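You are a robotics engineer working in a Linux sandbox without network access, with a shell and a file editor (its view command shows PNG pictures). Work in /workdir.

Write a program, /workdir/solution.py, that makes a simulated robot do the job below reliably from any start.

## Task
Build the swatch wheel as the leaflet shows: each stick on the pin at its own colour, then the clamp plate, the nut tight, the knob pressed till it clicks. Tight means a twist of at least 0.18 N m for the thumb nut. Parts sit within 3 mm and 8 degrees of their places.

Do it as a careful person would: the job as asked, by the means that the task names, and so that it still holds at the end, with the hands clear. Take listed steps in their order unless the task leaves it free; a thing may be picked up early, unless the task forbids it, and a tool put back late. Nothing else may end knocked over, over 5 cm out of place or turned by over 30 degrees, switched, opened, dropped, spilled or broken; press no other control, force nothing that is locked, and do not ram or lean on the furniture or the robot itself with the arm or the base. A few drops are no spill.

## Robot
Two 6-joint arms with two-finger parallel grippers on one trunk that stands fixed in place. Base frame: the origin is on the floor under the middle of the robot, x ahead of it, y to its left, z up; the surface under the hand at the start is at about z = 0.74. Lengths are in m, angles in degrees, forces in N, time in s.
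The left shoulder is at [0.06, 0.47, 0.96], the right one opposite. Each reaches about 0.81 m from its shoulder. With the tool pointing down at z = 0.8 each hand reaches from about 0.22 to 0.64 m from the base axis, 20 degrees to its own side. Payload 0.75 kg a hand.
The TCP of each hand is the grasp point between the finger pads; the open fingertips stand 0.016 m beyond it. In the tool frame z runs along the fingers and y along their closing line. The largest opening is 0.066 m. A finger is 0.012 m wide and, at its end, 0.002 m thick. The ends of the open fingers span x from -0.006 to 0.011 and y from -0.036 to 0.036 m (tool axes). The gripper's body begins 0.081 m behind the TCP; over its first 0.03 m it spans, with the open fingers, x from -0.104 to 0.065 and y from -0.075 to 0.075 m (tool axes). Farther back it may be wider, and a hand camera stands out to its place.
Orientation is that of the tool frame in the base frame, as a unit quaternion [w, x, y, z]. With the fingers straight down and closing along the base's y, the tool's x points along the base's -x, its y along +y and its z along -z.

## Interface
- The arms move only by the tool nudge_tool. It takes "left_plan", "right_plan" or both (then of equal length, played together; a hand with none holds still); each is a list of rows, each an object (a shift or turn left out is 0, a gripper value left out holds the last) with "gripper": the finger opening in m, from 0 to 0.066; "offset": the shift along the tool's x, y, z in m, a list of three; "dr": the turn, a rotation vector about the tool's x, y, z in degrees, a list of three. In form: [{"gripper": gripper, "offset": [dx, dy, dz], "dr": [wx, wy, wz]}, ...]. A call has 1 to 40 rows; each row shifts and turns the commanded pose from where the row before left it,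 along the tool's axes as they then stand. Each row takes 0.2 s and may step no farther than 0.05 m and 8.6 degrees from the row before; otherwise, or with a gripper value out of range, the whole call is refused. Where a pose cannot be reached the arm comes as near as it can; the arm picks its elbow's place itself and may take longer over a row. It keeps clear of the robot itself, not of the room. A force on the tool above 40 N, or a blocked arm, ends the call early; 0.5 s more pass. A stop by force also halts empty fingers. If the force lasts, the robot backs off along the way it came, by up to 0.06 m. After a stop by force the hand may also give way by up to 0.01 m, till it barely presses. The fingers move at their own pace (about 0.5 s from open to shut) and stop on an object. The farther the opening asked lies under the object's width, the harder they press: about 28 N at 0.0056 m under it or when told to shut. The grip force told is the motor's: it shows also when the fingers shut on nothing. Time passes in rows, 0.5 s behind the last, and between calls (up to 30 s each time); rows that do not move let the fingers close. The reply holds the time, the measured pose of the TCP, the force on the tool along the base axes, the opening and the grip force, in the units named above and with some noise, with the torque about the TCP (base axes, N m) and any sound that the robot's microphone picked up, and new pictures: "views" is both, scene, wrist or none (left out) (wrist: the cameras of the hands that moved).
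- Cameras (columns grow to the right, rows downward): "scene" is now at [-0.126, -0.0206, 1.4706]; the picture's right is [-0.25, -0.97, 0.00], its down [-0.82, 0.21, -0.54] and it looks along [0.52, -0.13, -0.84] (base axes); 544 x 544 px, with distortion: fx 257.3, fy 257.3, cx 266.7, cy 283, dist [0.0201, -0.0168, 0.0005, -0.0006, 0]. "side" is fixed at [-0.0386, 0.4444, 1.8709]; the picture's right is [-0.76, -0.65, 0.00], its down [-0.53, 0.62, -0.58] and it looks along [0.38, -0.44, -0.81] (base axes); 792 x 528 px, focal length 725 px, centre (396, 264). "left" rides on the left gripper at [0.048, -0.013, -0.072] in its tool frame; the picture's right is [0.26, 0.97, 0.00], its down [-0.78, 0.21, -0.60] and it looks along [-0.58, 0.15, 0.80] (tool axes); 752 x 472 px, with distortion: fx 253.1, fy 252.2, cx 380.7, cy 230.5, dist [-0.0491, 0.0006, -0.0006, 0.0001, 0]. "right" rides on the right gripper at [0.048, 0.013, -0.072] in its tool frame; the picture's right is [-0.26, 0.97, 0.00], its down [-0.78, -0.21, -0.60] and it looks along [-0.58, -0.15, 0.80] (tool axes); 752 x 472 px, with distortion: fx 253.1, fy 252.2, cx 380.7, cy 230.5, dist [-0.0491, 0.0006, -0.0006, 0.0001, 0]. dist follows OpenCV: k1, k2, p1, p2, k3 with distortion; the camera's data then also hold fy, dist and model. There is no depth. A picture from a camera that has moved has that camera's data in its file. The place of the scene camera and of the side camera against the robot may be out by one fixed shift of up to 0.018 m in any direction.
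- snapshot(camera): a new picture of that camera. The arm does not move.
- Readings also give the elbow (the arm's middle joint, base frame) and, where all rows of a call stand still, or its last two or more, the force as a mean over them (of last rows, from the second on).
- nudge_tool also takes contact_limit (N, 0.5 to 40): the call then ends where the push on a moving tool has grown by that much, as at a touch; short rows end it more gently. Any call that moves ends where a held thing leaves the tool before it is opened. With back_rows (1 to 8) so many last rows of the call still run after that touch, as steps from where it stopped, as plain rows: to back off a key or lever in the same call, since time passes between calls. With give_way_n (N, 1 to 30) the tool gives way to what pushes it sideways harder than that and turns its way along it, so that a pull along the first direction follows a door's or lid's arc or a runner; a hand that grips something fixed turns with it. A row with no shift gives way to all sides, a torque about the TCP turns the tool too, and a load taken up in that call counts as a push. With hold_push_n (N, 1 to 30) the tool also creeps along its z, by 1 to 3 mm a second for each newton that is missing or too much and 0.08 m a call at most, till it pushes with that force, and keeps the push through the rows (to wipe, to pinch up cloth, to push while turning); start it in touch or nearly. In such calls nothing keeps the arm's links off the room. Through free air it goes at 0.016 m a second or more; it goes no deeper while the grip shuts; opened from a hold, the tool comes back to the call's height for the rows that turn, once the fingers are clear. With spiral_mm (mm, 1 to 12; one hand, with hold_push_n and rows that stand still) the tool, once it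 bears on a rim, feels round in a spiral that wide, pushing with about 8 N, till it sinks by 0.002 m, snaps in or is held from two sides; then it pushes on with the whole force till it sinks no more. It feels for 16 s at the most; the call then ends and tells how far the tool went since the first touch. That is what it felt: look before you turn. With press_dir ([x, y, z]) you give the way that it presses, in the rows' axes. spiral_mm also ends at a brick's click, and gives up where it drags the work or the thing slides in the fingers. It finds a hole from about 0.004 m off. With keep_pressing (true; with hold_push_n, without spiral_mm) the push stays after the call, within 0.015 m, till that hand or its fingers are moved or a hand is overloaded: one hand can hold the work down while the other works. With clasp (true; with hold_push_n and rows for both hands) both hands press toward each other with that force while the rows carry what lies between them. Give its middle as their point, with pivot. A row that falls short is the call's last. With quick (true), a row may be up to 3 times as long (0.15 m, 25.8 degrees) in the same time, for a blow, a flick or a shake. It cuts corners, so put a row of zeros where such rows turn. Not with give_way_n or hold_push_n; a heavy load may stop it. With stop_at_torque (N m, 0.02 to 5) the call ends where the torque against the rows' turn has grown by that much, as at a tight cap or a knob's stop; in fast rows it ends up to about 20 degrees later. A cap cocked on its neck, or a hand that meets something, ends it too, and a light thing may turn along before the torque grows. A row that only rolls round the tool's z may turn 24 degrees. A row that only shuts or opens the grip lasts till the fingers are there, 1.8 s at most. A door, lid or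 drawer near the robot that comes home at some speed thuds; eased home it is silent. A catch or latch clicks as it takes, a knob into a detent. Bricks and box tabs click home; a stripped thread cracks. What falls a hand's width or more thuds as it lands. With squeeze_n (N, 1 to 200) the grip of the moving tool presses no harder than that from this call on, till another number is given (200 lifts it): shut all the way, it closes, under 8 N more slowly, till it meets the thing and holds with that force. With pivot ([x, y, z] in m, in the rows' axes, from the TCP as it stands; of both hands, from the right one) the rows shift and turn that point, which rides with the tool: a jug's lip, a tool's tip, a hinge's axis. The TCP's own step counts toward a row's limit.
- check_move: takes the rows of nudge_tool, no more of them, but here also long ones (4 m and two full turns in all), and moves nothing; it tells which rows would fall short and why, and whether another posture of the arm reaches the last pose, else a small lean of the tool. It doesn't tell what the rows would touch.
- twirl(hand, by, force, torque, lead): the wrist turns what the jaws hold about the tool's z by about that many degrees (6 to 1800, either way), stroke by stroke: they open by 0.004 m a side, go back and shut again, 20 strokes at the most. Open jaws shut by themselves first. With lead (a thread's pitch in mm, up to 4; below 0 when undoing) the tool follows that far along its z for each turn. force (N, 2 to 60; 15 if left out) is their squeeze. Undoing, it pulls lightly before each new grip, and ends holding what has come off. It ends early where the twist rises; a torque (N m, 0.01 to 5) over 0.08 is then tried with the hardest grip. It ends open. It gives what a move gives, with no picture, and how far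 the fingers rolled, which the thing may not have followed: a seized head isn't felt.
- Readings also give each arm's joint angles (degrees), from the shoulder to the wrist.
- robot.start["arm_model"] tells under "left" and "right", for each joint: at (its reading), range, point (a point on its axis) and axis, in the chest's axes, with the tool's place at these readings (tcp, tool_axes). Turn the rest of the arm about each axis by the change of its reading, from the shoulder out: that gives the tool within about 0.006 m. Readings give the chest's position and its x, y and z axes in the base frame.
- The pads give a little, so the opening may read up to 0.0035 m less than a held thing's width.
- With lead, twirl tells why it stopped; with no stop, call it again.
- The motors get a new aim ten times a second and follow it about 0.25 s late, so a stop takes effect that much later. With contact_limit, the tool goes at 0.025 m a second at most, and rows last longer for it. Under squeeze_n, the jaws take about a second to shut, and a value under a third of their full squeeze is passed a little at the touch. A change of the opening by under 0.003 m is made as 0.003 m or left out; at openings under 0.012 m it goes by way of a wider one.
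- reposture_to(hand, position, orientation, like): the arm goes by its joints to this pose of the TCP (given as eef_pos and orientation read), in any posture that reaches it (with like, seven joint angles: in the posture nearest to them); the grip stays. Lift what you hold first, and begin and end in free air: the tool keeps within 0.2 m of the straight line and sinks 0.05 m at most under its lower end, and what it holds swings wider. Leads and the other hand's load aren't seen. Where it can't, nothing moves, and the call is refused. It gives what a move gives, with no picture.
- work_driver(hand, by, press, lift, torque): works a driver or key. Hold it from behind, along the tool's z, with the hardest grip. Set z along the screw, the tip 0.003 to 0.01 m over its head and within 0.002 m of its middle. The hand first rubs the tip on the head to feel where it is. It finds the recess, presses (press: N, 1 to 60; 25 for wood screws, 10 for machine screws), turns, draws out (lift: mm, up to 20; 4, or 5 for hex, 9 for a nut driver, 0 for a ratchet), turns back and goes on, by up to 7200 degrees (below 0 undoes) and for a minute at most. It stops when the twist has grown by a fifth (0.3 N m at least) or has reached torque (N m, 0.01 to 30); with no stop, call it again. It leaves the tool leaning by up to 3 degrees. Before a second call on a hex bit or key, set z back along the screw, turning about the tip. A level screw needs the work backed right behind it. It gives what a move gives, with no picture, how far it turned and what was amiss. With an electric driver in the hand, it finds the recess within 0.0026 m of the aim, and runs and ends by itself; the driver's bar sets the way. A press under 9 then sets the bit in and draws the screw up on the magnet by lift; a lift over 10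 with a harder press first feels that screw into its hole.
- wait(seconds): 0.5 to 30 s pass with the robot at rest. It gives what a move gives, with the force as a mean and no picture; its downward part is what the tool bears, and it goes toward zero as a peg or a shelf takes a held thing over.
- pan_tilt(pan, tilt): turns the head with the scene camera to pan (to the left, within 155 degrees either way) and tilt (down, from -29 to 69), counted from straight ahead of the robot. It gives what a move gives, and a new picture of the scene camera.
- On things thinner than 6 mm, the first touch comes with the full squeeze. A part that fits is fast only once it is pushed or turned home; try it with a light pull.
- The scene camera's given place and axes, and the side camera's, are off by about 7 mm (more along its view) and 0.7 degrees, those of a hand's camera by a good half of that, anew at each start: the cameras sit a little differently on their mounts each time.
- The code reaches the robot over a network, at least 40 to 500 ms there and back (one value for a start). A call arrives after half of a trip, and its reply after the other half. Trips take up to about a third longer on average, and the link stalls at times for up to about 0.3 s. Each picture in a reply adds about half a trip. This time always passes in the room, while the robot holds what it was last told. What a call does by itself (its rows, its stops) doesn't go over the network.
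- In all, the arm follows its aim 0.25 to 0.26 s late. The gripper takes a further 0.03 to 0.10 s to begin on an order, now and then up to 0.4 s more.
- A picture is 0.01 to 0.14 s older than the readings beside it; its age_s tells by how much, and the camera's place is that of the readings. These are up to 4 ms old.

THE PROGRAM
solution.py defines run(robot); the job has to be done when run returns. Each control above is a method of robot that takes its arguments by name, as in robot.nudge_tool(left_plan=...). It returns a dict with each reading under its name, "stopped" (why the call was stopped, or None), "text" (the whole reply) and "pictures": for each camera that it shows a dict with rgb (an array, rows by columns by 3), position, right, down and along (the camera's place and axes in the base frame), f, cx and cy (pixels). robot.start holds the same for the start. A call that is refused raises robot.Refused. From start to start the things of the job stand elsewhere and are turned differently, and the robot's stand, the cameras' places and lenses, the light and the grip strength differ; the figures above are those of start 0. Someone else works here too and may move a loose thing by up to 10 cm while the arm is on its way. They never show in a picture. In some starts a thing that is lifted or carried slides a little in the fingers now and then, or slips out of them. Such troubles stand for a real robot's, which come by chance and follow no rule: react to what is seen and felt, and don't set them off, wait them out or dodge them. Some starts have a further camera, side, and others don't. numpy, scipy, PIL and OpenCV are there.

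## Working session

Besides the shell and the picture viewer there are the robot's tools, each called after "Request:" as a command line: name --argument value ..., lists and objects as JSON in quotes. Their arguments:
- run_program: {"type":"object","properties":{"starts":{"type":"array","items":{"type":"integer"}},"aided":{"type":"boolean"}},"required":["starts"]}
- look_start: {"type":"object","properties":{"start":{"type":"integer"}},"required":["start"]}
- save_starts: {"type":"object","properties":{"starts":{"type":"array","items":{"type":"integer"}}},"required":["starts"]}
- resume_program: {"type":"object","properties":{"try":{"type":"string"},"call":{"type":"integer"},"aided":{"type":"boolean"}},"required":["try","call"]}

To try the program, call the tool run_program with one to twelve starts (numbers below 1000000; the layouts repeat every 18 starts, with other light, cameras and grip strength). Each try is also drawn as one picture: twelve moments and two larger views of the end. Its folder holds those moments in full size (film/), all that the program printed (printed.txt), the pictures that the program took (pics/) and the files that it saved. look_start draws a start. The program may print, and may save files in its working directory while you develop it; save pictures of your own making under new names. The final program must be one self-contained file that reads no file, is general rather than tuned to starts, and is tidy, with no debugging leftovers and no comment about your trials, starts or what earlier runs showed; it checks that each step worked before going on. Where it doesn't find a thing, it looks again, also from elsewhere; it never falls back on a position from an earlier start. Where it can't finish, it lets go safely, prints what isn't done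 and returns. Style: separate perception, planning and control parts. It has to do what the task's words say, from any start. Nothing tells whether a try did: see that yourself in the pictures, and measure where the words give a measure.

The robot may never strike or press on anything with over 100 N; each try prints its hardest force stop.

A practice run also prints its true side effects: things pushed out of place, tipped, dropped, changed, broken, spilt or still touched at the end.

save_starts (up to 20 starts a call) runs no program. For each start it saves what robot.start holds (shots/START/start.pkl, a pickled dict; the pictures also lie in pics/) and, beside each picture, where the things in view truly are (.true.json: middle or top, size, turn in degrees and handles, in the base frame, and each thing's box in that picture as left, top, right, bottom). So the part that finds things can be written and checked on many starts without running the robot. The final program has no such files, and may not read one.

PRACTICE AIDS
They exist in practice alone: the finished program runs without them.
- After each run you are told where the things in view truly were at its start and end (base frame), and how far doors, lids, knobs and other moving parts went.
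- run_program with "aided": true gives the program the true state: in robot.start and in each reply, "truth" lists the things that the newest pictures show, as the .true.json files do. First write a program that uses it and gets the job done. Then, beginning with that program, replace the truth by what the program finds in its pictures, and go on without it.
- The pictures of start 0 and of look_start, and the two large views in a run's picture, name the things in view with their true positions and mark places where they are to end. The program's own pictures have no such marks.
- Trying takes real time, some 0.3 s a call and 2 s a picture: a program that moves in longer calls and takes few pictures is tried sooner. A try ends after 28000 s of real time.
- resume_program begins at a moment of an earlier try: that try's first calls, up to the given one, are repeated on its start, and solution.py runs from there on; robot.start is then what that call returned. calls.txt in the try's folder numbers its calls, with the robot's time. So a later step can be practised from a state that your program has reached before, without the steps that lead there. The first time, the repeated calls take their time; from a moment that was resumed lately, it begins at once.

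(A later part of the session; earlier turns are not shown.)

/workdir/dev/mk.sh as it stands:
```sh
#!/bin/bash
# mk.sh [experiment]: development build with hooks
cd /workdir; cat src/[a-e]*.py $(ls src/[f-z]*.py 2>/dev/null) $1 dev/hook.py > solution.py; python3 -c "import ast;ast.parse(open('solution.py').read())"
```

```bash
cd /workdir && cat src/g_job.py
```

```text
# ======================================================================================
# The job
# ======================================================================================

class Job(Bench):

    def __init__(self, robot):
        super().__init__(robot)
        self.tight = self.clicked = False

    def task(self, part):
        """The arm that is to fit a part, the part, and how it holds it or could hold it."""
        if arm := self.holder(part):
            return arm, part, [arm.hold]
        arm, lying = self.taker(part), self.lying[part]
        return arm, part, [expected_hold(part, grip, lying) for grip in grips_for(arm, part, lying)]

    # ---- Threading a part onto its pin or the post

    def bring(self, part):
        """Fetches a part to above the wheel; gives the arm, and the part's pose on its peg's tip as from the wheel."""
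        arm, _, _ = task = self.task(part)
        if arm.held is not part:
            self.present_wheel([task])
            self.take(arm, part)
        for _ in range(4):
            tasks = [self.task(part)]
            if room_for(tasks, self.wheel) <= 0 and bench_place(tasks, self.wheel) is None:
                self.set_down(arm)
                raise Mishap(f"the {part} sat badly in the fingers")
            self.present_wheel(tasks)
            self.travel(arm, threading_pose(arm, self.wheel, part, arm.hold))
            view = arm.look()
            self.check_hold(arm, view)
            if self.see_wheel(arm, view) and (t := threading_pose(arm, self.wheel, part, arm.hold)) is not None:
                return arm, inverse(self.wheel) @ t @ arm.hold
        raise Mishap("the wheel does not stay under the hand")

    def over(self, arm, tip, height):
        return raised(self.wheel @ tip, height) @ inverse(arm.hold)

    def offset(self, arm, tip):
        """Where the held part's hole is seen to be from its peg's tip."""
        view = arm.look()
        self.check_hold(arm, view)
        if not self.see_wheel(arm, view):
            raise Mishap("the wheel has moved")
        if arm.room(self.over(arm, tip, 0)) < -2:
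            raise Mishap(f"the {arm.held} has tipped in the fingers")
        return (arm.pose @ arm.hold - self.wheel @ tip)[:3, 3]

    def thread_pin(self, arm, tip):
        """Brings a stick's hole over its pin and lowers it, again and again till it is seen to be on."""
        clear = 3.5 * MM
        arm.arrive(self.over(arm, tip, clear), via=[self.over(arm, tip, 0.03)])
        self.offset(arm, tip)
        for aside in SEEKING[:9]:
            hole, goal = arm.hold[:3, 3], displaced(self.over(arm, tip, 0), aside)
            if norm(arm.miss(goal, hole)[:2]) > 0.7 * MM:
                arm.settle(raised(goal, clear), 0.7 * MM, hole)
            arm.lower(raised(goal, -6 * MM), hole)
            offset = self.offset(arm, tip)
            if offset[2] < -3.2 * MM and norm(offset[:2]) < 1.8 * MM:
                return
            arm.rise(max(clear - offset[2], 5 * MM))
            arm.arrive(self.over(arm, tip, clear))
        raise Mishap(f"the {arm.held} does not go onto its pin")

    def thread_post(self, arm, tip):
        """Tries a round part on the post with a light touch, since it tips easily, till it slips on.

        The height at which it seems to touch shows how far the camera misjudges its distance.
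        """
        arm.arrive(self.over(arm, tip, 6 * MM), via=[self.over(arm, tip, 0.03)])
        self.offset(arm, tip)
        touch = 0.5 * MM
        for aside in SEEKING:
            ray = (arm.pose @ arm.hold - arm.pose @ arm.mount)[:3, 3]
            hole, goal = arm.hold[:3, 3], displaced(self.over(arm, tip, 0), aside + ray * touch / ray[2])
            arm.settle(raised(goal, 3.5 * MM), 0.6 * MM, hole)
            arm.feel_down(raised(goal, -6 * MM), hole)
            offset = self.offset(arm, tip)
            if offset[2] < -3.3 * MM and norm(offset[:2]) < 2.5 * MM:
                return
            touch = (touch + 2 * np.clip(offset[2], -1.5 * MM, 3 * MM)) / 3
            arm.rise(max(6 * MM, 6 * MM - offset[2]))
        raise Mishap(f"the {arm.held} does not go onto the post")

    def let_go(self, arm):
        self.note_fitted(arm.held, True)
        arm.open(arm.held.width + 9 * MM)
        arm.rise(0.035)
        arm.open(WIDE_OPEN)

    # ---- Sticks

    def fit_stick(self, stick):
        if self.may_be_on_wheel(stick) and self.inspect_sticks([stick]):
            return
        arm, tip = self.bring(stick)
        self.thread_pin(arm, tip)
        arm.ease_grip()
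        arm.lower(self.over(arm, seat(stick.name), -MM), apply(arm.hold, (STICK_GRIP, 0, 0)), push=2 * MM)
        self.let_go(arm)
        if not self.inspect_sticks([stick]):
            raise Mishap(f"the {stick} is not on its pin")

    def inspect_sticks(self, sticks):
        """Looks till it is clear of each stick whether it is down on its pin; the others count as loose again."""
        leads, poses = dict.fromkeys(sticks, 0.0), {}
        for view in self.views_of_wheel(self.working):
            for stick in sticks:
                if abs(leads[stick]) < SURE and (seen := stick_at_seat(view, self.wheel, stick)):
                    poses[stick], leads[stick] = seen[0], leads[stick] + seen[1]
            if min(map(abs, leads.values())) >= SURE:
                break
        for stick, lead in leads.items():
            self.note_fitted(stick, bool(lead > 0))
            if lead <= 0 and stick in poses:
                self.lying[stick] = poses[stick]
        return min(leads.values()) > 0

    def fit_sticks(self):
        tasks = self.persist(lambda: [self.task(stick) for stick in STICKS])
        self.persist(self.present_wheel, [])
        self.persist(self.align_arms)
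        self.persist(self.present_wheel, tasks, 4)
        for _ in range(4):
            for stick in STICKS:
                if stick.name not in self.fitted:
                    self.persist(self.fit_stick, stick)
            if self.persist(self.inspect_sticks, STICKS):
                return
        raise Mishap("the sticks do not stay on their pins")

    # ---- Plate, nut and knob

    def inspect_post(self, part, height):
        """Looks till a round part is seen on the post at about a height; tells whether it is."""
        seen = (height_on_post(view, self.wheel, part, [height]) for view in self.views_of_wheel(self.working))
        return any(found is not None and abs(found - height) < 4 * MM for found in seen)

    def is_on_post(self, part, height):
        """Brings the books up to date on a part that has left the hand, on purpose or by slipping out."""
        if self.may_be_on_wheel(part):
            self.note_fitted(part, self.inspect_post(part, height))
        return part.name in self.fitted

    def put_on_post(self, part, rest):
        """Slides a part down the post to the height where it rests."""
        if self.is_on_post(part, rest):
            return
        arm, tip = self.bring(part)
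        self.thread_post(arm, tip)
        for height in np.arange(rest - MM, POST_HEIGHT - 0.008, 0.011)[::-1]:
            if arm.lower(self.over(arm, tip, height - POST_HEIGHT), arm.hold[:3, 3], push=3 * MM) > 3 * MM:
                break
        self.let_go(arm)
        if not self.is_on_post(part, rest):
            raise Mishap(f"the {part} is not down on the post")

    def upright_arm(self):
        """The arm for work on the post with the fingers straight down, and the wheel within its reach."""
        arm = max(self.arms, key=lambda arm: (room_to_thread(arm, self.wheel, NUT, NUT_HOLD) > 0, arm is self.working))
        self.present_wheel([(arm, NUT, [NUT_HOLD])])
        return arm

    def reach_for_nut(self):
        """Brings an open hand straight down about the nut."""
        arm = self.upright_arm()
        self.travel(arm, turning_grip(arm, self.wheel, NUT_START))
        arm.arrive(raised(turning_grip(arm, self.wheel, NUT_START), 0.04), gap=WIDE_OPEN)
        view = arm.look()
        if not self.see_wheel(arm, view):
            raise Mishap("the wheel has moved")
        height = height_on_post(arm.as_now(view), self.wheel, NUT, (NUT_START, NUT_SEAT)) or NUT_START
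        grip = turning_grip(arm, self.wheel, np.clip(height, NUT_SEAT - 4 * MM, NUT_START))
        arm.settle(raised(grip, 0.021), 1.1 * MM, tries=4, gap=NUT.width + 0.012)
        arm.lower(grip, push=3 * MM)
        return arm

    @staticmethod
    def turn_nut(arm, angle, **options):
        went = arm.roll(angle, **options)
        if not arm.grips(NUT.width):
            raise Mishap("the fingers have lost the nut")
        return went

    @staticmethod
    def grip_nut(arm):
        """Winds the open hand back and takes a fresh grip; gives the twist that the wrist's own friction shows."""
        if arm.squeeze > 5:
            arm.open(NUT.width + 0.01)
        if arm.q[5] > 10 - STROKE / 2:
            arm.roll(-STROKE / 2 - arm.q[5])
        friction = np.clip(abs(arm.twist), 0.05, 0.09)
        arm.close()
        if not arm.grips(NUT.width):
            raise Mishap("the fingers have missed the nut")
        return friction

    def run_nut_down(self, arm):
        """Turns the nut briskly, stroke by stroke, till it meets the plate."""
        friction = self.grip_nut(arm)
        for _ in range(20):
            if self.turn_nut(arm, STROKE / 2 - arm.q[5], stop_at_torque=0.1):
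                friction = self.grip_nut(arm)
                continue
            for _ in range(2):
                self.turn_nut(arm, 4)
                if arm.twist > friction + TIGHT / 2:
                    return friction
        raise Mishap("the nut does not come down")

    def draw_nut_tight(self, arm, friction):
        """Turns on by small steps till the twist is well over the one asked for; bears down to keep the wheel still."""
        for margin in (1.5, 1.4, 1.3):
            twists, tight, borne, lowest = [0.0], False, 0.0, arm.pose[2, 3] - 3 * MM
            while not tight and len(twists) < 20 and arm.q[5] < STROKE / 2 + 15:
                while arm.push < 5 and borne < 0.024 and arm.pose[2, 3] > lowest:
                    arm.nudge(-UP * 3 * MM)
                    borne += 3 * MM
                self.turn_nut(arm, 4)
                twists.append(arm.twist - friction)
                tight = sum(twists[-3:]) / 3 > margin * TIGHT or min(twists[-2:]) > 1.7 * TIGHT
            arm.relax()
            if tight:
                return
            friction = self.grip_nut(arm)
        raise Mishap("the nut does not get tight")

    def tighten_nut(self):
        arm = self.reach_for_nut()
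        self.draw_nut_tight(arm, self.run_nut_down(arm))
        arm.open(NUT.width + 0.01)
        arm.rise(0.045)
        arm.open(WIDE_OPEN)
        if not self.inspect_post(NUT, NUT_SEAT + MM):
            raise Mishap("the nut is stiff, but not down on the plate")
        self.tight = True

    def press_with_fingertips(self):
        arm = self.upright_arm()
        self.travel(arm, pressing_pose(arm, self.wheel))
        arm.arrive(raised(pressing_pose(arm, self.wheel), 0.025), gap=WIDE_OPEN)
        if not self.see_wheel(arm):
            raise Mishap("the wheel has moved")
        arm.close()
        arm.settle(raised(pressing_pose(arm, self.wheel), 8 * MM), MM)
        arm.lower(raised(pressing_pose(arm, self.wheel), 2 * MM), push=MM)
        arm.press(-PAD[:3, 3], 28, shove=0.024)
        arm.rise(0.025)
        arm.open(WIDE_OPEN)

    def fit_knob(self):
        """Sets the knob on lightly, as the pads would slide under a hard push; the fingertips press it home."""
        if not self.is_on_post(KNOB, KNOB_SEAT + MM):
            arm, tip = self.bring(KNOB)
            for each in self.arms:
                each.heard_click = False
            self.thread_post(arm, tip)
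            arm.press(arm.hold[:3, 3], 9)
            self.let_go(arm)
            if not self.is_on_post(KNOB, KNOB_SEAT + MM):
                raise Mishap("the knob is not on the post")
        if not any(arm.heard_click for arm in self.arms):
            self.press_with_fingertips()
        self.clicked = any(arm.heard_click for arm in self.arms)
        if not self.clicked:
            raise Mishap("the knob has not clicked")

    # ---- The whole

    def recover(self):
        """After a mishap: notes what has slipped out, and draws the working hand clear."""
        arm = self.working
        if arm is None:
            return
        if arm.held and not arm.grips(arm.held.width):
            self.forget(arm.held, arm.pose[:3, 3])
            arm.held = None
        if not arm.held and arm.gap > 2 * MM:
            arm.open(float(np.clip(arm.gap + 8 * MM, 0.02, WIDE_OPEN)))
        if arm.pose[2, 3] < TRAVEL_HEIGHT - 0.02:
            arm.rise(0.03)

    def persist(self, step, *arguments, tries=6):
        for left in reversed(range(tries)):
            try:
                return step(*arguments)
            except Mishap as mishap:
                if not left:
                    raise
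                print(f"Trying again: {mishap}")
            with suppress(Mishap):
                self.recover()

    def build(self):
        self.persist(self.calibrate)
        self.persist(self.locate_wheel)
        self.fit_sticks()
        self.persist(self.put_on_post, PLATE, PLATE_SEAT)
        self.persist(self.put_on_post, NUT, NUT_START)
        self.persist(self.tighten_nut, tries=4)
        self.persist(self.fit_knob)

    def clear_hands(self):
        """Lays down what is still held, and parks both arms."""
        with suppress(Mishap):
            self.recover()
        for arm in self.arms:
            if arm.held:
                with suppress(Mishap):
                    self.persist(lambda: arm.held and self.set_down(arm), tries=3)
        if self.working:
            with suppress(Mishap):
                self.persist(self.working.fly, parking(self.working), tries=3)

    def undone(self):
        missing = [f"the {part} is not fitted" for part in PARTS if part.name not in self.fitted]
        return missing + ["the nut is not tight"] * (not self.tight) + ["the knob has not clicked"] * (not self.clicked)


def run(robot):
    job = Job(robot)
    try:
        job.build()
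    except Mishap as mishap:
        print(f"Stopping: {mishap}")
    job.clear_hands()
    print("Not done: " + "; ".join(job.undone()) if job.undone() else "The swatch wheel is built.")
```

```bash
cd /workdir && dev/mk.sh && cat dev/hook.py | head -80 && cp -r src src_026
```

```text
# ---- development hooks
import pickle,time
np.set_printoptions(precision=4, suppress=True, linewidth=200)
FIRST=globals().get('FIRST',0); START={}
LOG=[]; TRUTH={}; JOB=[]; DEPTH=[0]
_call=Arm.call
def _logged(self,name,**kw):
    r=_call(self,name,**kw)
    keep={k:v for k,v in r.items() if k!='pictures'}
    for t in r.get('truth',[]): TRUTH[t['name']]=t
    j=JOB[0] if JOB else None
    LOG.append(dict(n=FIRST+len(LOG)+1,S=None if LOG else START,name=name,side=self.side,kw=kw,r=keep,pose=self.pose,reading=self.reading,mount=self.mount,gain=self.gain,gap=self.gap,skew=self.skew.copy(),q=self.q,hold=self.hold,held=self.held and self.held.name,
        wheel=j and j.wheel,fitted=j and list(j.fitted),state=j and pickle.dumps(_state(j))))
    if name!='snapshot':
        qa=self.kin.solve(self.aim,self.q); h=self.side
        extra=[l for l in r['text'].split('\n') if not l.startswith(('clock','left_','right_','chest','head pan','left joints','right joints','truth'))]
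        print('  [%d %.0f] %s %s'%(FIRST+len(LOG),r['clock'],h[0],name[:6] if name!='nudge_tool' else len(kw.get(h+'_plan',[]))),np.round(self.pose[:3,3]*1e3,1),'e',None if qa is None or name=='reposture_to' else np.round(qa-self.q,1),'q',np.round(self.q).astype(int),'F',r[h+'_force'],'g %.1f %.0f tw %.2f'%(self.gap*1e3,self.squeeze,self.twist),*extra)
    else: print('  [%d] picture'%(FIRST+len(LOG)))
    return r
Arm.call=_logged
def _state(j):
    return dict(arms=[{k:(v.name if k=='held' and v else v) for k,v in vars(a).items() if k not in('robot','kin')} for a in j.arms],working=j.working and j.working.side,seen=j.wheel_known,
        wheel=j.wheel,fitted=j.fitted,lying={p.name:t for p,t in j.lying.items()},hints={p.name:t for p,t in j.hints.items()})
def restore(j,blob):
    s=pickle.loads(blob); P={p.name:p for p in PARTS}; A={a.side:a for a in j.arms}
    for a,d in zip(j.arms,s['arms']): vars(a).update(d); a.held=P.get(a.held)
    j.working=A.get(s['working']); j.wheel_known=s['seen']; j.wheel=s['wheel']; j.fitted=s['fitted']; j.lying={P[n]:t for n,t in s['lying'].items()}; j.hints={P[n]:t for n,t in s['hints'].items()}
def resumed(robot):
    import base64,zlib
    blob,S=pickle.loads(zlib.decompress(base64.b64decode(BLOB))); START.update(S)
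    j=Job.__new__(Job); j.robot=robot; j.arms=[Arm.__new__(Arm) for _ in range(2)]
    for a,s in zip(j.arms,('left','right')): a.robot=robot; a.side=s; a.kin=Kinematics(S,s)
    j.tight=j.clicked=False
    for a in j.arms: a.heard_click=False
    restore(j,blob); JOB[:]=[j]; return j
def truth(arm,*names):
    r=arm.call('snapshot',camera=arm.side)
    for t in r.get('truth',[]):
        if any(n in t['name'] for n in names): print('      TRUE',t['name'],t['centre'],'yaw',t['yaw'],'tilt',t['tilt'],t.get('foot_top_z'))
def show(t): return '%s tilt(%.1f %.1f) yaw %.1f'%(np.round(t[:3,3]*1e3,1),*np.degrees(t[:2,2]),heading(t[:3,0]))
def showfit(f): return None if f is None else '%s s%.2f n%d'%(show(f.pose),f.support,f.count)
def _fmt(x):
    if isinstance(x,Fit): return showfit(x)
    if isinstance(x,tuple): return ' '.join(_fmt(y) for y in x)
    if isinstance(x,np.ndarray): return show(x) if x.shape==(4,4) else str(np.round(x*1e3,1))
    return getattr(x,'name',getattr(x,'side',None)) or (str(x) if isinstance(x,(bool,np.bool_,str,float,type(None))) else '')
def _trace(owner,name,entry=False):
    f=owner[name] if isinstance(owner,dict) else getattr(owner,name,None)
    if f is None: return
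    def g(*a,**k):
        tag=' '.join(filter(None,[name]+[_fmt(x) for x in a if not isinstance(x,(float,)) and not(isinstance(x,np.ndarray) and x.ndim==2)]))
        if entry: print('#',tag)
        r=f(*a,**k)
        if not entry and (r is not None or name!='find'): print('   ',tag,'->',_fmt(r))
        return r
    if isinstance(owner,dict): owner[name]=g
    else: setattr(owner,name,g)
for n in('find_wheel','held_pose','stick_at_seat'): _trace(globals(),n)
for c in(Stick,RoundPart): _trace(c,'find')
for n in('offset',): _trace(Job,n)
_trace(globals(),'height_on_post')
for n in('align_arms','fit_stick','move_wheel','locate_wheel','take','thread_pin','thread_post','press_with_fingertips','inspect_sticks','recover','set_down','put_on_post','tighten_nut','fit_knob','press_knob','reach_for_nut','run_nut_down','draw_nut_tight','start_knob'): _trace(Job,n,True)
_al=Arm.align
def _align(self,*a): _al(self,*a); print('    aligned',self.side,np.round(self.offset*1e3,1),np.round(self.skew,1))
Arm.align=_align
_init=Job.__init__
def _jinit(self,robot): _init(self,robot); JOB[:]=[self]; START.update({k:robot.start[k] for k in('arm_model','chest axes','chest position')})
Job.__init__=_jinit
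_run=run
def run(robot):
    try: _run(robot)
    finally:
        pickle.dump(LOG,open('log.pkl','wb')); print('cpu %.0f'%time.process_time()); print(' \n'*700)
```

Request:
run_program --starts '[23,28,35,39,42,45,47,48,49,50,57,58]' --aided true

```text
start 23: the program ran to its end; ended at 869 s after 536 calls; force stops 0; side effects: none; picture: runs/026_start23/film.png
truly, at the start (base frame, m): swatch wheel base middle [0.574, 0.028, 0.784], turned 126.0 degrees; swatch stick middle [0.495, -0.26, 0.759], turned 180.0 degrees; swatch stick middle [0.499, 0.297, 0.759], turned -177.0 degrees; swatch stick middle [0.495, -0.19, 0.759], turned 180.0 degrees; swatch stick middle [0.503, 0.227, 0.759], turned -177.0 degrees; swatch stick middle [0.495, -0.33, 0.759], turned 180.0 degrees; swatch stick middle [0.497, 0.332, 0.759], turned -177.0 degrees; swatch stick middle [0.495, -0.225, 0.759], turned 180.0 degrees; swatch stick middle [0.505, 0.192, 0.759], turned -177.0 degrees; swatch stick middle [0.495, -0.295, 0.759], turned 180.0 degrees; swatch stick middle [0.501, 0.262, 0.759], turned -177.0 degrees; clamp plate middle [0.605, 0.268, 0.756], turned -87.0 degrees; thumb nut middle [0.6, -0.22, 0.752], turned -90.0 degrees; gem knob middle [0.553, -0.406, 0.752], turned 64.0 degrees; right swatch board middle [0.545, -0.26, 0.748], turned -90.0 degrees; left swatch board middle [0.55, 0.265, 0.748], turned -87.0 degrees
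truly, at the end (base frame, m): swatch wheel base middle [0.316, 0.01, 0.784], turned 137.0 degrees; swatch stick middle [0.269, -0.04, 0.786], turned -133.0 degrees; swatch stick middle [0.248, -0.003, 0.786], turned -169.0 degrees; swatch stick middle [0.253, 0.039, 0.786], turned 155.0 degrees; swatch stick middle [0.282, 0.07, 0.786], turned 119.0 degrees; swatch stick middle [0.324, 0.079, 0.786], turned 83.0 degrees; swatch stick middle [0.363, 0.061, 0.786], turned 47.0 degrees; swatch stick middle [0.383, 0.024, 0.786], turned 11.0 degrees; swatch stick middle [0.378, -0.019, 0.786], turned -24.0 degrees; swatch stick middle [0.349, -0.05, 0.786], turned -60.0 degrees; swatch stick middle [0.308, -0.058, 0.786], turned -96.0 degrees; clamp plate middle [0.316, 0.011, 0.797], turned -137.0 degrees; thumb nut middle [0.316, 0.01, 0.812], turned -105.0 degrees; gem knob middle [0.316, 0.01, 0.833], turned 120.0 degrees; right swatch board middle [0.545, -0.26, 0.748], turned -90.0 degrees; left swatch board middle [0.55, 0.265, 0.748], turned -87.0 degrees
, 3.3, 5.3] g 0.0 23 tw 0.00
  [529 860] r 2 [319.3   6.5 865. ] e [ 0.  -0.4  0.   0.3 -0.3  0.3] q [63 47 54 -5 80  0] F [2.4, 2.5, 3.7] g 0.0 23 tw 0.06
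  [530 861] r 2 [319.5   7.1 864.3] e [ 0.  -0.1  0.2  0.3 -0.4  0.3] q [63 47 54 -5 79  0] F [2.7, 5.0, 10.4] g 0.0 23 tw 0.00
  [531 862] r 2 [319.5   7.  863.8] e [-0.   0.2  0.3  0.5 -0.6  0.3] q [63 47 55 -5 79  0] F [4.1, 8.0, 15.2] g 0.0 22 tw 0.03 heard: snap
  [532 863] r 2 [319.6   6.8 863.7] e [ 0.  -1.6 -0.2  0.1 -0.3 -0. ] q [63 47 55 -5 79  0] F [1.2, 3.3, -0.6] g 0.0 23 tw 0.03
  [533 864] r 4 [318.9   5.6 887. ] e [-0.  -2.3 -1.5  0.2  0.7 -0.2] q [63 46 53 -5 82  0] F [-1.0, -1.4, -4.9] g 0.0 23 tw 0.00
  [534 866] r 1 [318.9   5.6 887.4] e [-0.  -2.3 -1.5  0.2  0.6 -0.2] q [63 46 53 -5 82  0] F [1.6, 4.3, -3.5] g 65.8 0 tw -0.00
# recover
  [535 867] r 1 [318.9   5.6 887.4] e [-0.  -2.3 -1.5  0.2  0.6 -0.2] q [63 46 53 -5 82  0] F [2.6, 3.7, -3.7] g 65.8 0 tw -0.01
  [536 869] r repost [ 352.6 -459.7  901.3] e None q [  7  -2 126  -6  57   8] F [7.9, 2.1, -0.5] g 65.8 0 tw 0.01
The swatch wheel is built.
cpu 98

start 28: the program ran to its end; ended at 956 s after 548 calls; force stops 0; side effects: none; picture: runs/026_start28/film.png
truly, at the start (base frame, m): swatch wheel base middle [0.573, 0.079, 0.784], turned -142.0 degrees; swatch stick middle [0.495, -0.21, 0.759], turned -180.0 degrees; swatch stick middle [0.516, 0.36, 0.759], turned 175.0 degrees; swatch stick middle [0.495, -0.14, 0.759], turned -180.0 degrees; swatch stick middle [0.509, 0.291, 0.759], turned 175.0 degrees; swatch stick middle [0.495, -0.28, 0.759], turned -180.0 degrees; swatch stick middle [0.519, 0.395, 0.759], turned 175.0 degrees; swatch stick middle [0.495, -0.175, 0.759], turned -180.0 degrees; swatch stick middle [0.506, 0.256, 0.759], turned 175.0 degrees; swatch stick middle [0.495, -0.245, 0.759], turned -180.0 degrees; swatch stick middle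 [0.512, 0.326, 0.759], turned 175.0 degrees; clamp plate middle [0.617, 0.316, 0.756], turned -95.0 degrees; thumb nut middle [0.576, -0.181, 0.752], turned 100.0 degrees; gem knob middle [0.567, -0.355, 0.752], turned 96.0 degrees; right swatch board middle [0.545, -0.21, 0.748], turned -90.0 degrees; left swatch board middle [0.562, 0.321, 0.748], turned -95.0 degrees
truly, at the end (base frame, m): swatch wheel base middle [0.298, 0.012, 0.784], turned -159.0 degrees; swatch stick middle [0.323, -0.052, 0.786], turned -69.0 degrees; swatch stick middle [0.28, -0.054, 0.786], turned -105.0 degrees; swatch stick middle [0.244, -0.031, 0.786], turned -142.0 degrees; swatch stick middle [0.228, 0.009, 0.786], turned -177.0 degrees; swatch stick middle [0.24, 0.051, 0.786], turned 147.0 degrees; swatch stick middle [0.274, 0.077, 0.786], turned 111.0 degrees; swatch stick middle [0.317, 0.079, 0.786], turned 75.0 degrees; swatch stick middle [0.352, 0.056, 0.786], turned 39.0 degrees; swatch stick middle [0.367, 0.016, 0.786], turned 3.0 degrees; swatch stick middle [0.356, -0.025, 0.786], turned -32.0 degrees; clamp plate middle [0.298, 0.013, 0.797], turned -159.0 degrees; thumb nut middle [0.298, 0.012, 0.812], turned 76.0 degrees; gem knob middle [0.567, -0.355, 0.752], turned 96.0 degrees; left swatch board middle [0.562, 0.321, 0.748], turned -95.0 degrees; right swatch board middle [0.545, -0.21, 0.748], turned -90.0 degrees
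2 946] r 2 [309.   11.8 820.5] e [ 0.2  0.7  0.1  0.5 -1.1  2.7] q [  64   47   63   -3   70 -114] F [3.9, 0.9, 9.5] g 25.5 33 tw 0.09
  [543 947] r 2 [309.6  11.2 820.5] e [ 0.2  0.7 -0.   0.7 -1.   2.7] q [  64   47   63   -3   70 -111] F [2.4, -1.2, 8.7] g 25.2 33 tw 0.11
  [544 949] r 2 [317.    9.7 819.9] e [ 0.9  0.7 -0.1  1.1 -0.2  2.3] q [  63   47   63   -3   70 -106] F [4.3, -4.7, 1.8] g 16.8 33 tw 0.05
Stopping: the fingers have lost the nut
# recover
  [545 950] r 1 [310.9  12.  819.8] e [ 0.4  0.6  0.1  0.5 -0.6  2.4] q [  63   47   63   -3   70 -106] F [-4.6, -16.6, 1.8] g 24.9 0 tw 0.07
  [546 952] r 4 [308.4  17.1 861.3] e [-0.  -1.8  0.   0.1 -0.3  1.7] q [  64   44   60   -3   74 -108] F [1.8, 3.3, -5.7] g 24.6 0 tw -0.05
  [547 954] r 4 [309.   20.  885.2] e [-0.1 -1.7 -0.4  0.   0.2  1.6] q [  64   43   59   -2   76 -110] F [0.8, 0.4, -5.9] g 24.6 0 tw -0.05
  [548 956] r repost [ 351.5 -460.4  899.8] e None q [  3  -3 127  -3  56   2] F [8.4, 1.9, -1.8] g 24.6 0 tw 0.06
Not done: the gem knob is not fitted; the nut is not tight; the knob has not clicked
cpu 103

start 35: the program ran to its end; ended at 795 s after 539 calls; force stops 0; side effects: none; picture: runs/026_start35/film.png
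truly, at the start (base frame, m): swatch wheel base middle [0.576, 0.032, 0.784], turned 153.0 degrees; swatch stick middle [0.495, -0.261, 0.759], turned -178.0 degrees; swatch stick middle [0.491, 0.322, 0.759], turned -172.0 degrees; swatch stick middle [0.493, -0.191, 0.759], turned -178.0 degrees; swatch stick middle [0.501, 0.253, 0.759], turned -172.0 degrees; swatch stick middle [0.498, -0.331, 0.759], turned -178.0 degrees; swatch stick middle [0.486, 0.357, 0.759], turned -172.0 degrees; swatch stick middle [0.494, -0.226, 0.759], turned -178.0 degrees; swatch stick middle [0.505, 0.218, 0.759], turned -172.0 degrees; swatch stick middle [0.497, -0.296, 0.759], turned -178.0 degrees; swatch stick middle [0.496, 0.287, 0.759], turned -172.0 degrees; clamp plate middle [0.616, 0.31, 0.756], turned 82.0 degrees; thumb nut middle [0.619, -0.232, 0.752], turned -10.0 degrees; gem knob middle [0.539, -0.438, 0.752], turned 14.0 degrees; right swatch board middle [0.545, -0.259, 0.748], turned -88.0 degrees
truly, at the end (base frame, m): swatch wheel base middle [0.311, 0.004, 0.784], turned 130.0 degrees; swatch stick middle [0.258, -0.041, 0.786], turned -140.0 degrees; swatch stick middle [0.242, -0.001, 0.786], turned -176.0 degrees; swatch stick middle [0.251, 0.041, 0.786], turned 148.0 degrees; swatch stick middle [0.284, 0.068, 0.786], turned 113.0 degrees; swatch stick middle [0.326, 0.072, 0.786], turned 76.0 degrees; swatch stick middle [0.363, 0.049, 0.786], turned 41.0 degrees; swatch stick middle [0.379, 0.01, 0.786], turned 4.0 degrees; swatch stick middle [0.37, -0.032, 0.786], turned -31.0 degrees; swatch stick middle [0.337, -0.06, 0.786], turned -67.0 degrees; swatch stick middle [0.294, -0.063, 0.786], turned -103.0 degrees; clamp plate middle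 [0.31, 0.004, 0.797], turned 23.0 degrees; thumb nut middle [0.311, 0.004, 0.812], turned -31.0 degrees; gem knob middle [0.311, 0.004, 0.833], turned 71.0 degrees; left swatch board middle [0.545, 0.294, 0.748], turned -82.0 degrees; right swatch board middle [0.545, -0.259, 0.748], turned -88.0 degrees
, 6.9] g 0.0 24 tw 0.06
  [532 786] r 2 [310.9   7.4 863.4] e [ 0.1  0.   0.   0.3 -0.2  0.1] q [62 43 63  2 73  0] F [5.7, 7.0, 15.9] g 0.0 24 tw 0.02
  [533 787] r 2 [311.3   7.5 863.5] e [ 0.2  0.4  0.2  0.3 -0.4  0.1] q [62 42 63  2 73  0] F [4.3, 4.8, 17.4] g 0.0 25 tw 0.01
  [534 788] r 2 [311.3   7.8 862.8] e [ 0.2  0.6  0.4  0.3 -0.6  0.1] q [62 42 63  2 72  0] F [2.3, 1.8, 19.3] g 0.0 24 tw 0.02 heard: snap
  [535 789] r 2 [311.3   7.4 862.9] e [ 0.  -1.5 -0.2  0.1 -0.2 -0.1] q [62 42 63  2 73  0] F [-2.8, -7.2, -1.0] g 0.0 25 tw -0.00
  [536 790] r 4 [311.3   7.8 884.5] e [-0.  -3.2 -0.2  0.1 -0.1  0.4] q [62 42 60  2 77  0] F [-0.3, -0.6, -6.0] g 0.0 24 tw 0.01
  [537 792] r 1 [311.8   8.2 886.3] e [-0.  -3.2  0.   0.2 -0.3  0. ] q [62 41 60  2 77  0] F [-0.4, 0.0, -4.0] g 65.9 0 tw 0.04
# recover
  [538 792] r 1 [311.8   8.2 886.3] e [-0.  -3.2  0.   0.2 -0.3  0. ] q [62 41 60  2 77  0] F [0.0, 0.7, -4.9] g 65.9 0 tw -0.02
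  [539 795] r repost [ 352.3 -458.3  900.4] e None q [  2  -5 128   2  55   1] F [9.5, 0.5, -1.0] g 65.9 0 tw -0.01
The swatch wheel is built.
cpu 88

start 39: the program ran to its end; ended at 1208 s after 859 calls; force stops 0; side effects: none; picture: runs/026_start39/film.png
truly, at the start (base frame, m): swatch wheel base middle [0.575, -0.034, 0.784], turned -161.0 degrees; swatch stick middle [0.495, -0.26, 0.759], turned 180.0 degrees; swatch stick middle [0.496, 0.295, 0.759], turned 180.0 degrees; swatch stick middle [0.495, -0.19, 0.759], turned 180.0 degrees; swatch stick middle [0.496, 0.225, 0.759], turned 180.0 degrees; swatch stick middle [0.495, -0.33, 0.759], turned 180.0 degrees; swatch stick middle [0.496, 0.33, 0.759], turned 180.0 degrees; swatch stick middle [0.495, -0.225, 0.759], turned 180.0 degrees; swatch stick middle [0.496, 0.19, 0.759], turned 180.0 degrees; swatch stick middle [0.495, -0.295, 0.759], turned 180.0 degrees; swatch stick middle [0.496, 0.26, 0.759], turned 180.0 degrees; clamp plate middle [0.627, 0.213, 0.756], turned 150.0 degrees; thumb nut middle [0.625, -0.202, 0.752], turned 57.0 degrees; gem knob middle [0.534, -0.435, 0.752], turned -95.0 degrees; right swatch board middle [0.545, -0.26, 0.748], turned -90.0 degrees; left swatch board middle [0.545, 0.26, 0.748], turned -90.0 degrees
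truly, at the end (base frame, m): swatch wheel base middle [0.307, 0.009, 0.784], turned -159.0 degrees; swatch stick middle [0.332, -0.056, 0.786], turned -68.0 degrees; swatch stick middle [0.289, -0.058, 0.786], turned -106.0 degrees; swatch stick middle [0.253, -0.034, 0.786], turned -141.0 degrees; swatch stick middle [0.238, 0.005, 0.786], turned -176.0 degrees; swatch stick middle [0.249, 0.046, 0.786], turned 147.0 degrees; swatch stick middle [0.282, 0.073, 0.786], turned 112.0 degrees; swatch stick middle [0.325, 0.075, 0.786], turned 75.0 degrees; swatch stick middle [0.361, 0.052, 0.786], turned 39.0 degrees; swatch stick middle [0.376, 0.012, 0.786], turned 3.0 degrees; swatch stick middle [0.365, -0.029, 0.786], turned -33.0 degrees; clamp plate middle [0.307, 0.008, 0.797], turned 102.0 degrees; thumb nut middle [0.307, 0.009, 0.812], turned 40.0 degrees; gem knob middle [0.307, 0.009, 0.833], turned -45.0 degrees; left swatch board middle [0.545, 0.258, 0.748], turned -90.0 degrees; right swatch board middle [0.545, -0.26, 0.748], turned -90.0 degrees
4.0] g 0.0 24 tw 0.04
  [852 1200] r 2 [310.6  12.7 865.8] e [ 0.1 -0.4  0.2  0.2 -0.3  0.3] q [60 43 60  6 78 -3] F [1.1, 1.8, 4.1] g 0.0 24 tw 0.04
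  [853 1201] r 2 [310.9  12.6 863.1] e [ 0.1 -0.3  0.   0.3 -0.2  0.1] q [60 43 60  6 77 -2] F [1.8, 2.6, 5.7] g 0.0 24 tw 0.03
  [854 1202] r 2 [310.6  12.7 861.9] e [ 0.1 -0.  -0.   0.2 -0.3  0.1] q [60 43 61  6 77 -2] F [5.1, 7.4, 13.6] g 0.0 24 tw 0.03 heard: snap
  [855 1203] r 2 [310.6  12.7 861.9] e [-0.  -1.5 -0.3  0.  -0.1 -0. ] q [60 43 61  6 77 -2] F [2.2, 2.1, 4.4] g 0.0 23 tw 0.02
  [856 1204] r 4 [311.4  12.4 884.5] e [ 0.  -2.9 -0.6 -0.1  0.2 -0.2] q [60 42 58  6 81 -2] F [1.7, 3.1, -5.1] g 0.0 23 tw 0.02
  [857 1205] r 1 [311.3  12.6 885.9] e [ 0.  -2.7 -0.6 -0.1  0.2 -0.2] q [60 42 58  6 81 -2] F [6.0, 10.6, -1.5] g 65.9 0 tw 0.00
# recover
  [858 1206] r 1 [311.3  12.6 885.9] e [ 0.  -2.7 -0.6 -0.1  0.2 -0.2] q [60 42 58  6 81 -2] F [7.2, 10.6, -2.1] g 65.9 0 tw -0.02
  [859 1208] r repost [ 351.6 -458.9  900.2] e None q [ -3  -5 127   7  58  -6] F [9.0, 0.4, -0.5] g 65.9 0 tw -0.00
The swatch wheel is built.
cpu 130

start 42: the program ran to its end; ended at 1152 s after 651 calls; force stops 0; side effects: none; picture: runs/026_start42/film.png
truly, at the start (base frame, m): swatch wheel base middle [0.572, -0.036, 0.784], turned 63.0 degrees; swatch stick middle [0.495, -0.31, 0.759], turned 180.0 degrees; swatch stick middle [0.49, 0.24, 0.759], turned -160.0 degrees; swatch stick middle [0.495, -0.24, 0.759], turned 180.0 degrees; swatch stick middle [0.514, 0.174, 0.759], turned -160.0 degrees; swatch stick middle [0.495, -0.38, 0.759], turned 180.0 degrees; swatch stick middle [0.478, 0.273, 0.759], turned -160.0 degrees; swatch stick middle [0.495, -0.275, 0.759], turned 180.0 degrees; swatch stick middle [0.526, 0.142, 0.759], turned -160.0 degrees; swatch stick middle [0.495, -0.345, 0.759], turned 180.0 degrees; swatch stick middle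 [0.502, 0.207, 0.759], turned -160.0 degrees; clamp plate middle [0.6, 0.243, 0.756], turned -70.0 degrees; thumb nut middle [0.6, -0.27, 0.752], turned -90.0 degrees; gem knob middle [0.525, -0.449, 0.752], turned -110.0 degrees; right swatch board middle [0.545, -0.31, 0.748], turned -90.0 degrees
truly, at the end (base frame, m): swatch wheel base middle [0.301, -0.004, 0.784], turned 70.0 degrees; swatch stick middle [0.237, 0.019, 0.786], turned 160.0 degrees; swatch stick middle [0.263, 0.053, 0.786], turned 124.0 degrees; swatch stick middle [0.304, 0.065, 0.786], turned 88.0 degrees; swatch stick middle [0.344, 0.051, 0.786], turned 53.0 degrees; swatch stick middle [0.368, 0.015, 0.786], turned 17.0 degrees; swatch stick middle [0.367, -0.028, 0.786], turned -20.0 degrees; swatch stick middle [0.341, -0.061, 0.786], turned -56.0 degrees; swatch stick middle [0.299, -0.074, 0.786], turned -93.0 degrees; swatch stick middle [0.259, -0.059, 0.786], turned -128.0 degrees; swatch stick middle [0.235, -0.023, 0.786], turned -164.0 degrees; clamp plate middle [0.302, -0.004, 0.797], turned -126.0 degrees; thumb nut middle [0.301, -0.004, 0.812], turned -145.0 degrees; gem knob middle [0.301, -0.004, 0.833], turned -52.0 degrees; right swatch board middle [0.545, -0.31, 0.748], turned -90.0 degrees; left swatch board middle [0.548, 0.224, 0.748], turned -70.0 degrees
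  [644 1142] r 2 [306.1 -10.3 847.4] e [ 0.1  0.1  0.1  0.4 -0.2  0.2] q [61 40 70  2 71 -5] F [3.5, 5.3, 14.2] g 22.6 32 tw -0.01 heard: snap
  [645 1143] r 2 [306.  -10.2 847.4] e [ 0.1 -1.6 -0.2 -0.2 -0.1  0.1] q [61 40 70  2 71 -5] F [0.0, -0.3, 1.9] g 22.6 32 tw 0.05
  [646 1144] r 1 [306.9 -11.  847.3] e [ 0.  -1.6 -0.3  0.2 -0.1 -0. ] q [61 40 70  2 71 -5] F [2.7, 4.1, 0.2] g 32.6 0 tw 0.02
  [647 1146] r 5 [306.  -11.2 880.7] e [ 0.  -2.5 -1.2  0.1  0.6  0.4] q [61 38 68  2 75 -5] F [-0.2, -1.1, -5.4] g 32.6 0 tw 0.04
  [648 1147] r 1 [306.1 -10.6 881.8] e [ 0.  -2.7 -0.7  0.   0.2  0.1] q [61 38 68  2 76 -5] F [0.0, -0.6, -5.8] g 65.6 0 tw 0.02
  [649] picture
    find_wheel True -> [306.6  -9.6 783.6] tilt(0.1 0.1) yaw 159.5 s0.92 n192
    height_on_post gem knob -> 0.03895341068343483
# recover
  [650 1149] r 1 [306.1 -10.6 881.8] e [ 0.  -2.7 -0.7  0.   0.2  0.1] q [61 38 68  2 76 -5] F [-0.7, -1.4, -4.5] g 65.6 0 tw 0.09
  [651 1151] r repost [ 351.9 -459.5  900.8] e None q [ -1  -3 126   3  59  -6] F [7.9, 0.7, -0.5] g 65.6 0 tw 0.03
The swatch wheel is built.
cpu 100

start 45: the program ran to its end; ended at 1035 s after 661 calls; force stops 0; side effects: none; picture: runs/026_start45/film.png
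truly, at the start (base frame, m): swatch wheel base middle [0.584, -0.099, 0.784], turned 89.0 degrees; swatch stick middle [0.495, -0.36, 0.759], turned -180.0 degrees; swatch stick middle [0.506, 0.216, 0.759], turned 173.0 degrees; swatch stick middle [0.495, -0.29, 0.759], turned -180.0 degrees; swatch stick middle [0.498, 0.147, 0.759], turned 173.0 degrees; swatch stick middle [0.495, -0.43, 0.759], turned -180.0 degrees; swatch stick middle [0.511, 0.251, 0.759], turned 173.0 degrees; swatch stick middle [0.495, -0.325, 0.759], turned -180.0 degrees; swatch stick middle [0.494, 0.112, 0.759], turned 173.0 degrees; swatch stick middle [0.495, -0.395, 0.759], turned -180.0 degrees; swatch stick middle [0.502, 0.182, 0.759], turned 173.0 degrees; clamp plate middle [0.629, 0.152, 0.756], turned 44.0 degrees; thumb nut middle [0.611, -0.276, 0.752], turned 31.0 degrees; gem knob middle [0.553, -0.487, 0.752], turned -131.0 degrees; left swatch board middle [0.552, 0.176, 0.748], turned -97.0 degrees; right swatch board middle [0.545, -0.36, 0.748], turned -90.0 degrees
truly, at the end (base frame, m): swatch wheel base middle [0.307, -0.003, 0.784], turned -50.0 degrees; swatch stick middle [0.359, 0.042, 0.786], turned 41.0 degrees; swatch stick middle [0.376, 0.003, 0.787], turned 5.0 degrees; swatch stick middle [0.365, -0.039, 0.786], turned -32.0 degrees; swatch stick middle [0.333, -0.067, 0.786], turned -67.0 degrees; swatch stick middle [0.29, -0.07, 0.786], turned -103.0 degrees; swatch stick middle [0.254, -0.049, 0.786], turned -139.0 degrees; swatch stick middle [0.238, -0.009, 0.786], turned -176.0 degrees; swatch stick middle [0.248, 0.033, 0.786], turned 149.0 degrees; swatch stick middle [0.281, 0.061, 0.786], turned 112.0 degrees; swatch stick middle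 [0.323, 0.065, 0.786], turned 77.0 degrees; clamp plate middle [0.306, -0.003, 0.797], turned -134.0 degrees; thumb nut middle [0.307, -0.003, 0.812], turned -113.0 degrees; gem knob middle [0.307, -0.003, 0.833], turned -70.0 degrees; right swatch board middle [0.545, -0.36, 0.748], turned -90.0 degrees; left swatch board middle [0.552, 0.176, 0.748], turned -97.0 degrees
.0 20 tw 0.01
  [654 1026] r 2 [307.4  -1.  863.3] e [ 0.2 -0.5  0.2  0.1 -0.3  0.4] q [62 42 64  0 75 -1] F [0.9, 2.1, 2.6] g 0.0 19 tw 0.02
  [655 1027] r 2 [307.7  -0.5 863. ] e [ 0.2 -0.2  0.3  0.1 -0.6  0.3] q [62 42 64  0 75 -1] F [3.1, 4.8, 11.3] g 0.0 20 tw 0.04
  [656 1028] r 2 [307.5  -0.5 861.9] e [ 0.2  0.1  0.4  0.  -0.8  0.4] q [62 42 64  0 74 -1] F [2.1, 1.6, 15.1] g 0.0 19 tw 0.03 heard: snap
  [657 1029] r 2 [307.   -1.  861.9] e [-0.  -1.4 -0.5  0.  -0.1 -0.2] q [62 42 64  0 74 -1] F [-4.9, -7.1, -2.9] g 0.0 20 tw 0.00
  [658 1031] r 4 [307.4  -1.4 885. ] e [ 0.  -2.7 -1.   0.   0.5 -0. ] q [62 40 62  0 78 -1] F [-0.5, -0.8, -6.1] g 0.0 20 tw 0.01
  [659 1032] r 1 [307.6  -1.6 887.6] e [ 0.  -2.5 -0.8  0.2  0.2 -0.1] q [62 40 62  0 78 -1] F [-0.3, -1.4, -4.8] g 66.1 0 tw -0.01
# recover
  [660 1033] r 1 [307.6  -1.6 887.6] e [ 0.  -2.5 -0.8  0.2  0.2 -0.1] q [62 40 62  0 78 -1] F [-0.8, -1.8, -5.8] g 66.1 0 tw -0.01
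  [661 1035] r repost [ 352.1 -460.   901.3] e None q [  2  -4 127   0  56   2] F [8.3, 0.4, -0.7] g 66.1 0 tw 0.04
The swatch wheel is built.
cpu 110

start 47: the program ran to its end; ended at 1188 s after 630 calls; force stops 3, the hardest at 56 N; side effects: swatch pink is still touched; picture: runs/026_start47/film.png
truly, at the start (base frame, m): swatch wheel base middle [0.554, -0.09, 0.784], turned -100.0 degrees; swatch stick middle [0.495, -0.36, 0.759], turned 180.0 degrees; swatch stick middle [0.514, 0.198, 0.759], turned 170.0 degrees; swatch stick middle [0.495, -0.29, 0.759], turned 180.0 degrees; swatch stick middle [0.502, 0.129, 0.759], turned 170.0 degrees; swatch stick middle [0.495, -0.43, 0.759], turned 180.0 degrees; swatch stick middle [0.52, 0.233, 0.759], turned 170.0 degrees; swatch stick middle [0.495, -0.325, 0.759], turned 180.0 degrees; swatch stick middle [0.496, 0.095, 0.759], turned 170.0 degrees; swatch stick middle [0.495, -0.395, 0.759], turned 180.0 degrees; swatch stick middle [0.508, 0.164, 0.759], turned 170.0 degrees; clamp plate middle [0.611, 0.146, 0.756], turned -100.0 degrees; thumb nut middle [0.601, -0.299, 0.752], turned -127.0 degrees; gem knob middle [0.611, -0.5, 0.752], turned -144.0 degrees; right swatch board middle [0.545, -0.36, 0.748], turned -90.0 degrees; left swatch board middle [0.557, 0.155, 0.748], turned -100.0 degrees
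truly, at the end (base frame, m): swatch wheel base middle [0.31, -0.004, 0.784], turned -100.0 degrees; swatch stick middle [0.378, -0.016, 0.786], turned -10.0 degrees; swatch stick middle [0.357, -0.054, 0.786], turned -45.0 degrees; swatch stick middle [0.318, -0.072, 0.786], turned -82.0 degrees; swatch stick middle [0.276, -0.065, 0.786], turned -118.0 degrees; swatch stick middle [0.247, -0.034, 0.786], turned -155.0 degrees; swatch stick middle [0.241, 0.008, 0.786], turned 170.0 degrees; swatch stick middle [0.262, 0.045, 0.786], turned 134.0 degrees; swatch stick middle [0.364, 0.46, 0.896], turned -2.0 degrees; swatch stick middle [0.495, -0.395, 0.759], turned 180.0 degrees; swatch stick middle [0.508, 0.164, 0.759], turned 170.0 degrees; clamp plate middle [0.611, 0.146, 0.756], turned -100.0 degrees; thumb nut middle [0.601, -0.299, 0.752], turned -127.0 degrees; gem knob middle [0.611, -0.5, 0.752], turned -144.0 degrees; right swatch board middle [0.545, -0.36, 0.748], turned -90.0 degrees; left swatch board middle [0.557, 0.155, 0.748], turned -100.0 degrees
r: 2, the hardest at 56 N
# set_down left
  [627 1181] l 7 [385.3 246.7 762.8] e [0.  0.7 0.1 0.2 0.  0.1] q [ 27  28 116  30  32 -56] F [1.6, -0.3, 4.3] g 8.3 23 tw -0.03 stops so far: 2, the hardest at 56 N
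  [628 1183] l 7 [385.2 246.8 760.6] e [0. 0. 0. 0. 0. 0.] q [ 26  28 116  32  32 -57] F [-3.6, 2.2, 5.7] g 8.3 23 tw 0.02 stops so far: 3, the hardest at 56 N stopped in row 6 (left hand): the force on the tool passed its limit at 48 N (the readings are from after the stop); the commanded pose is now the measured one
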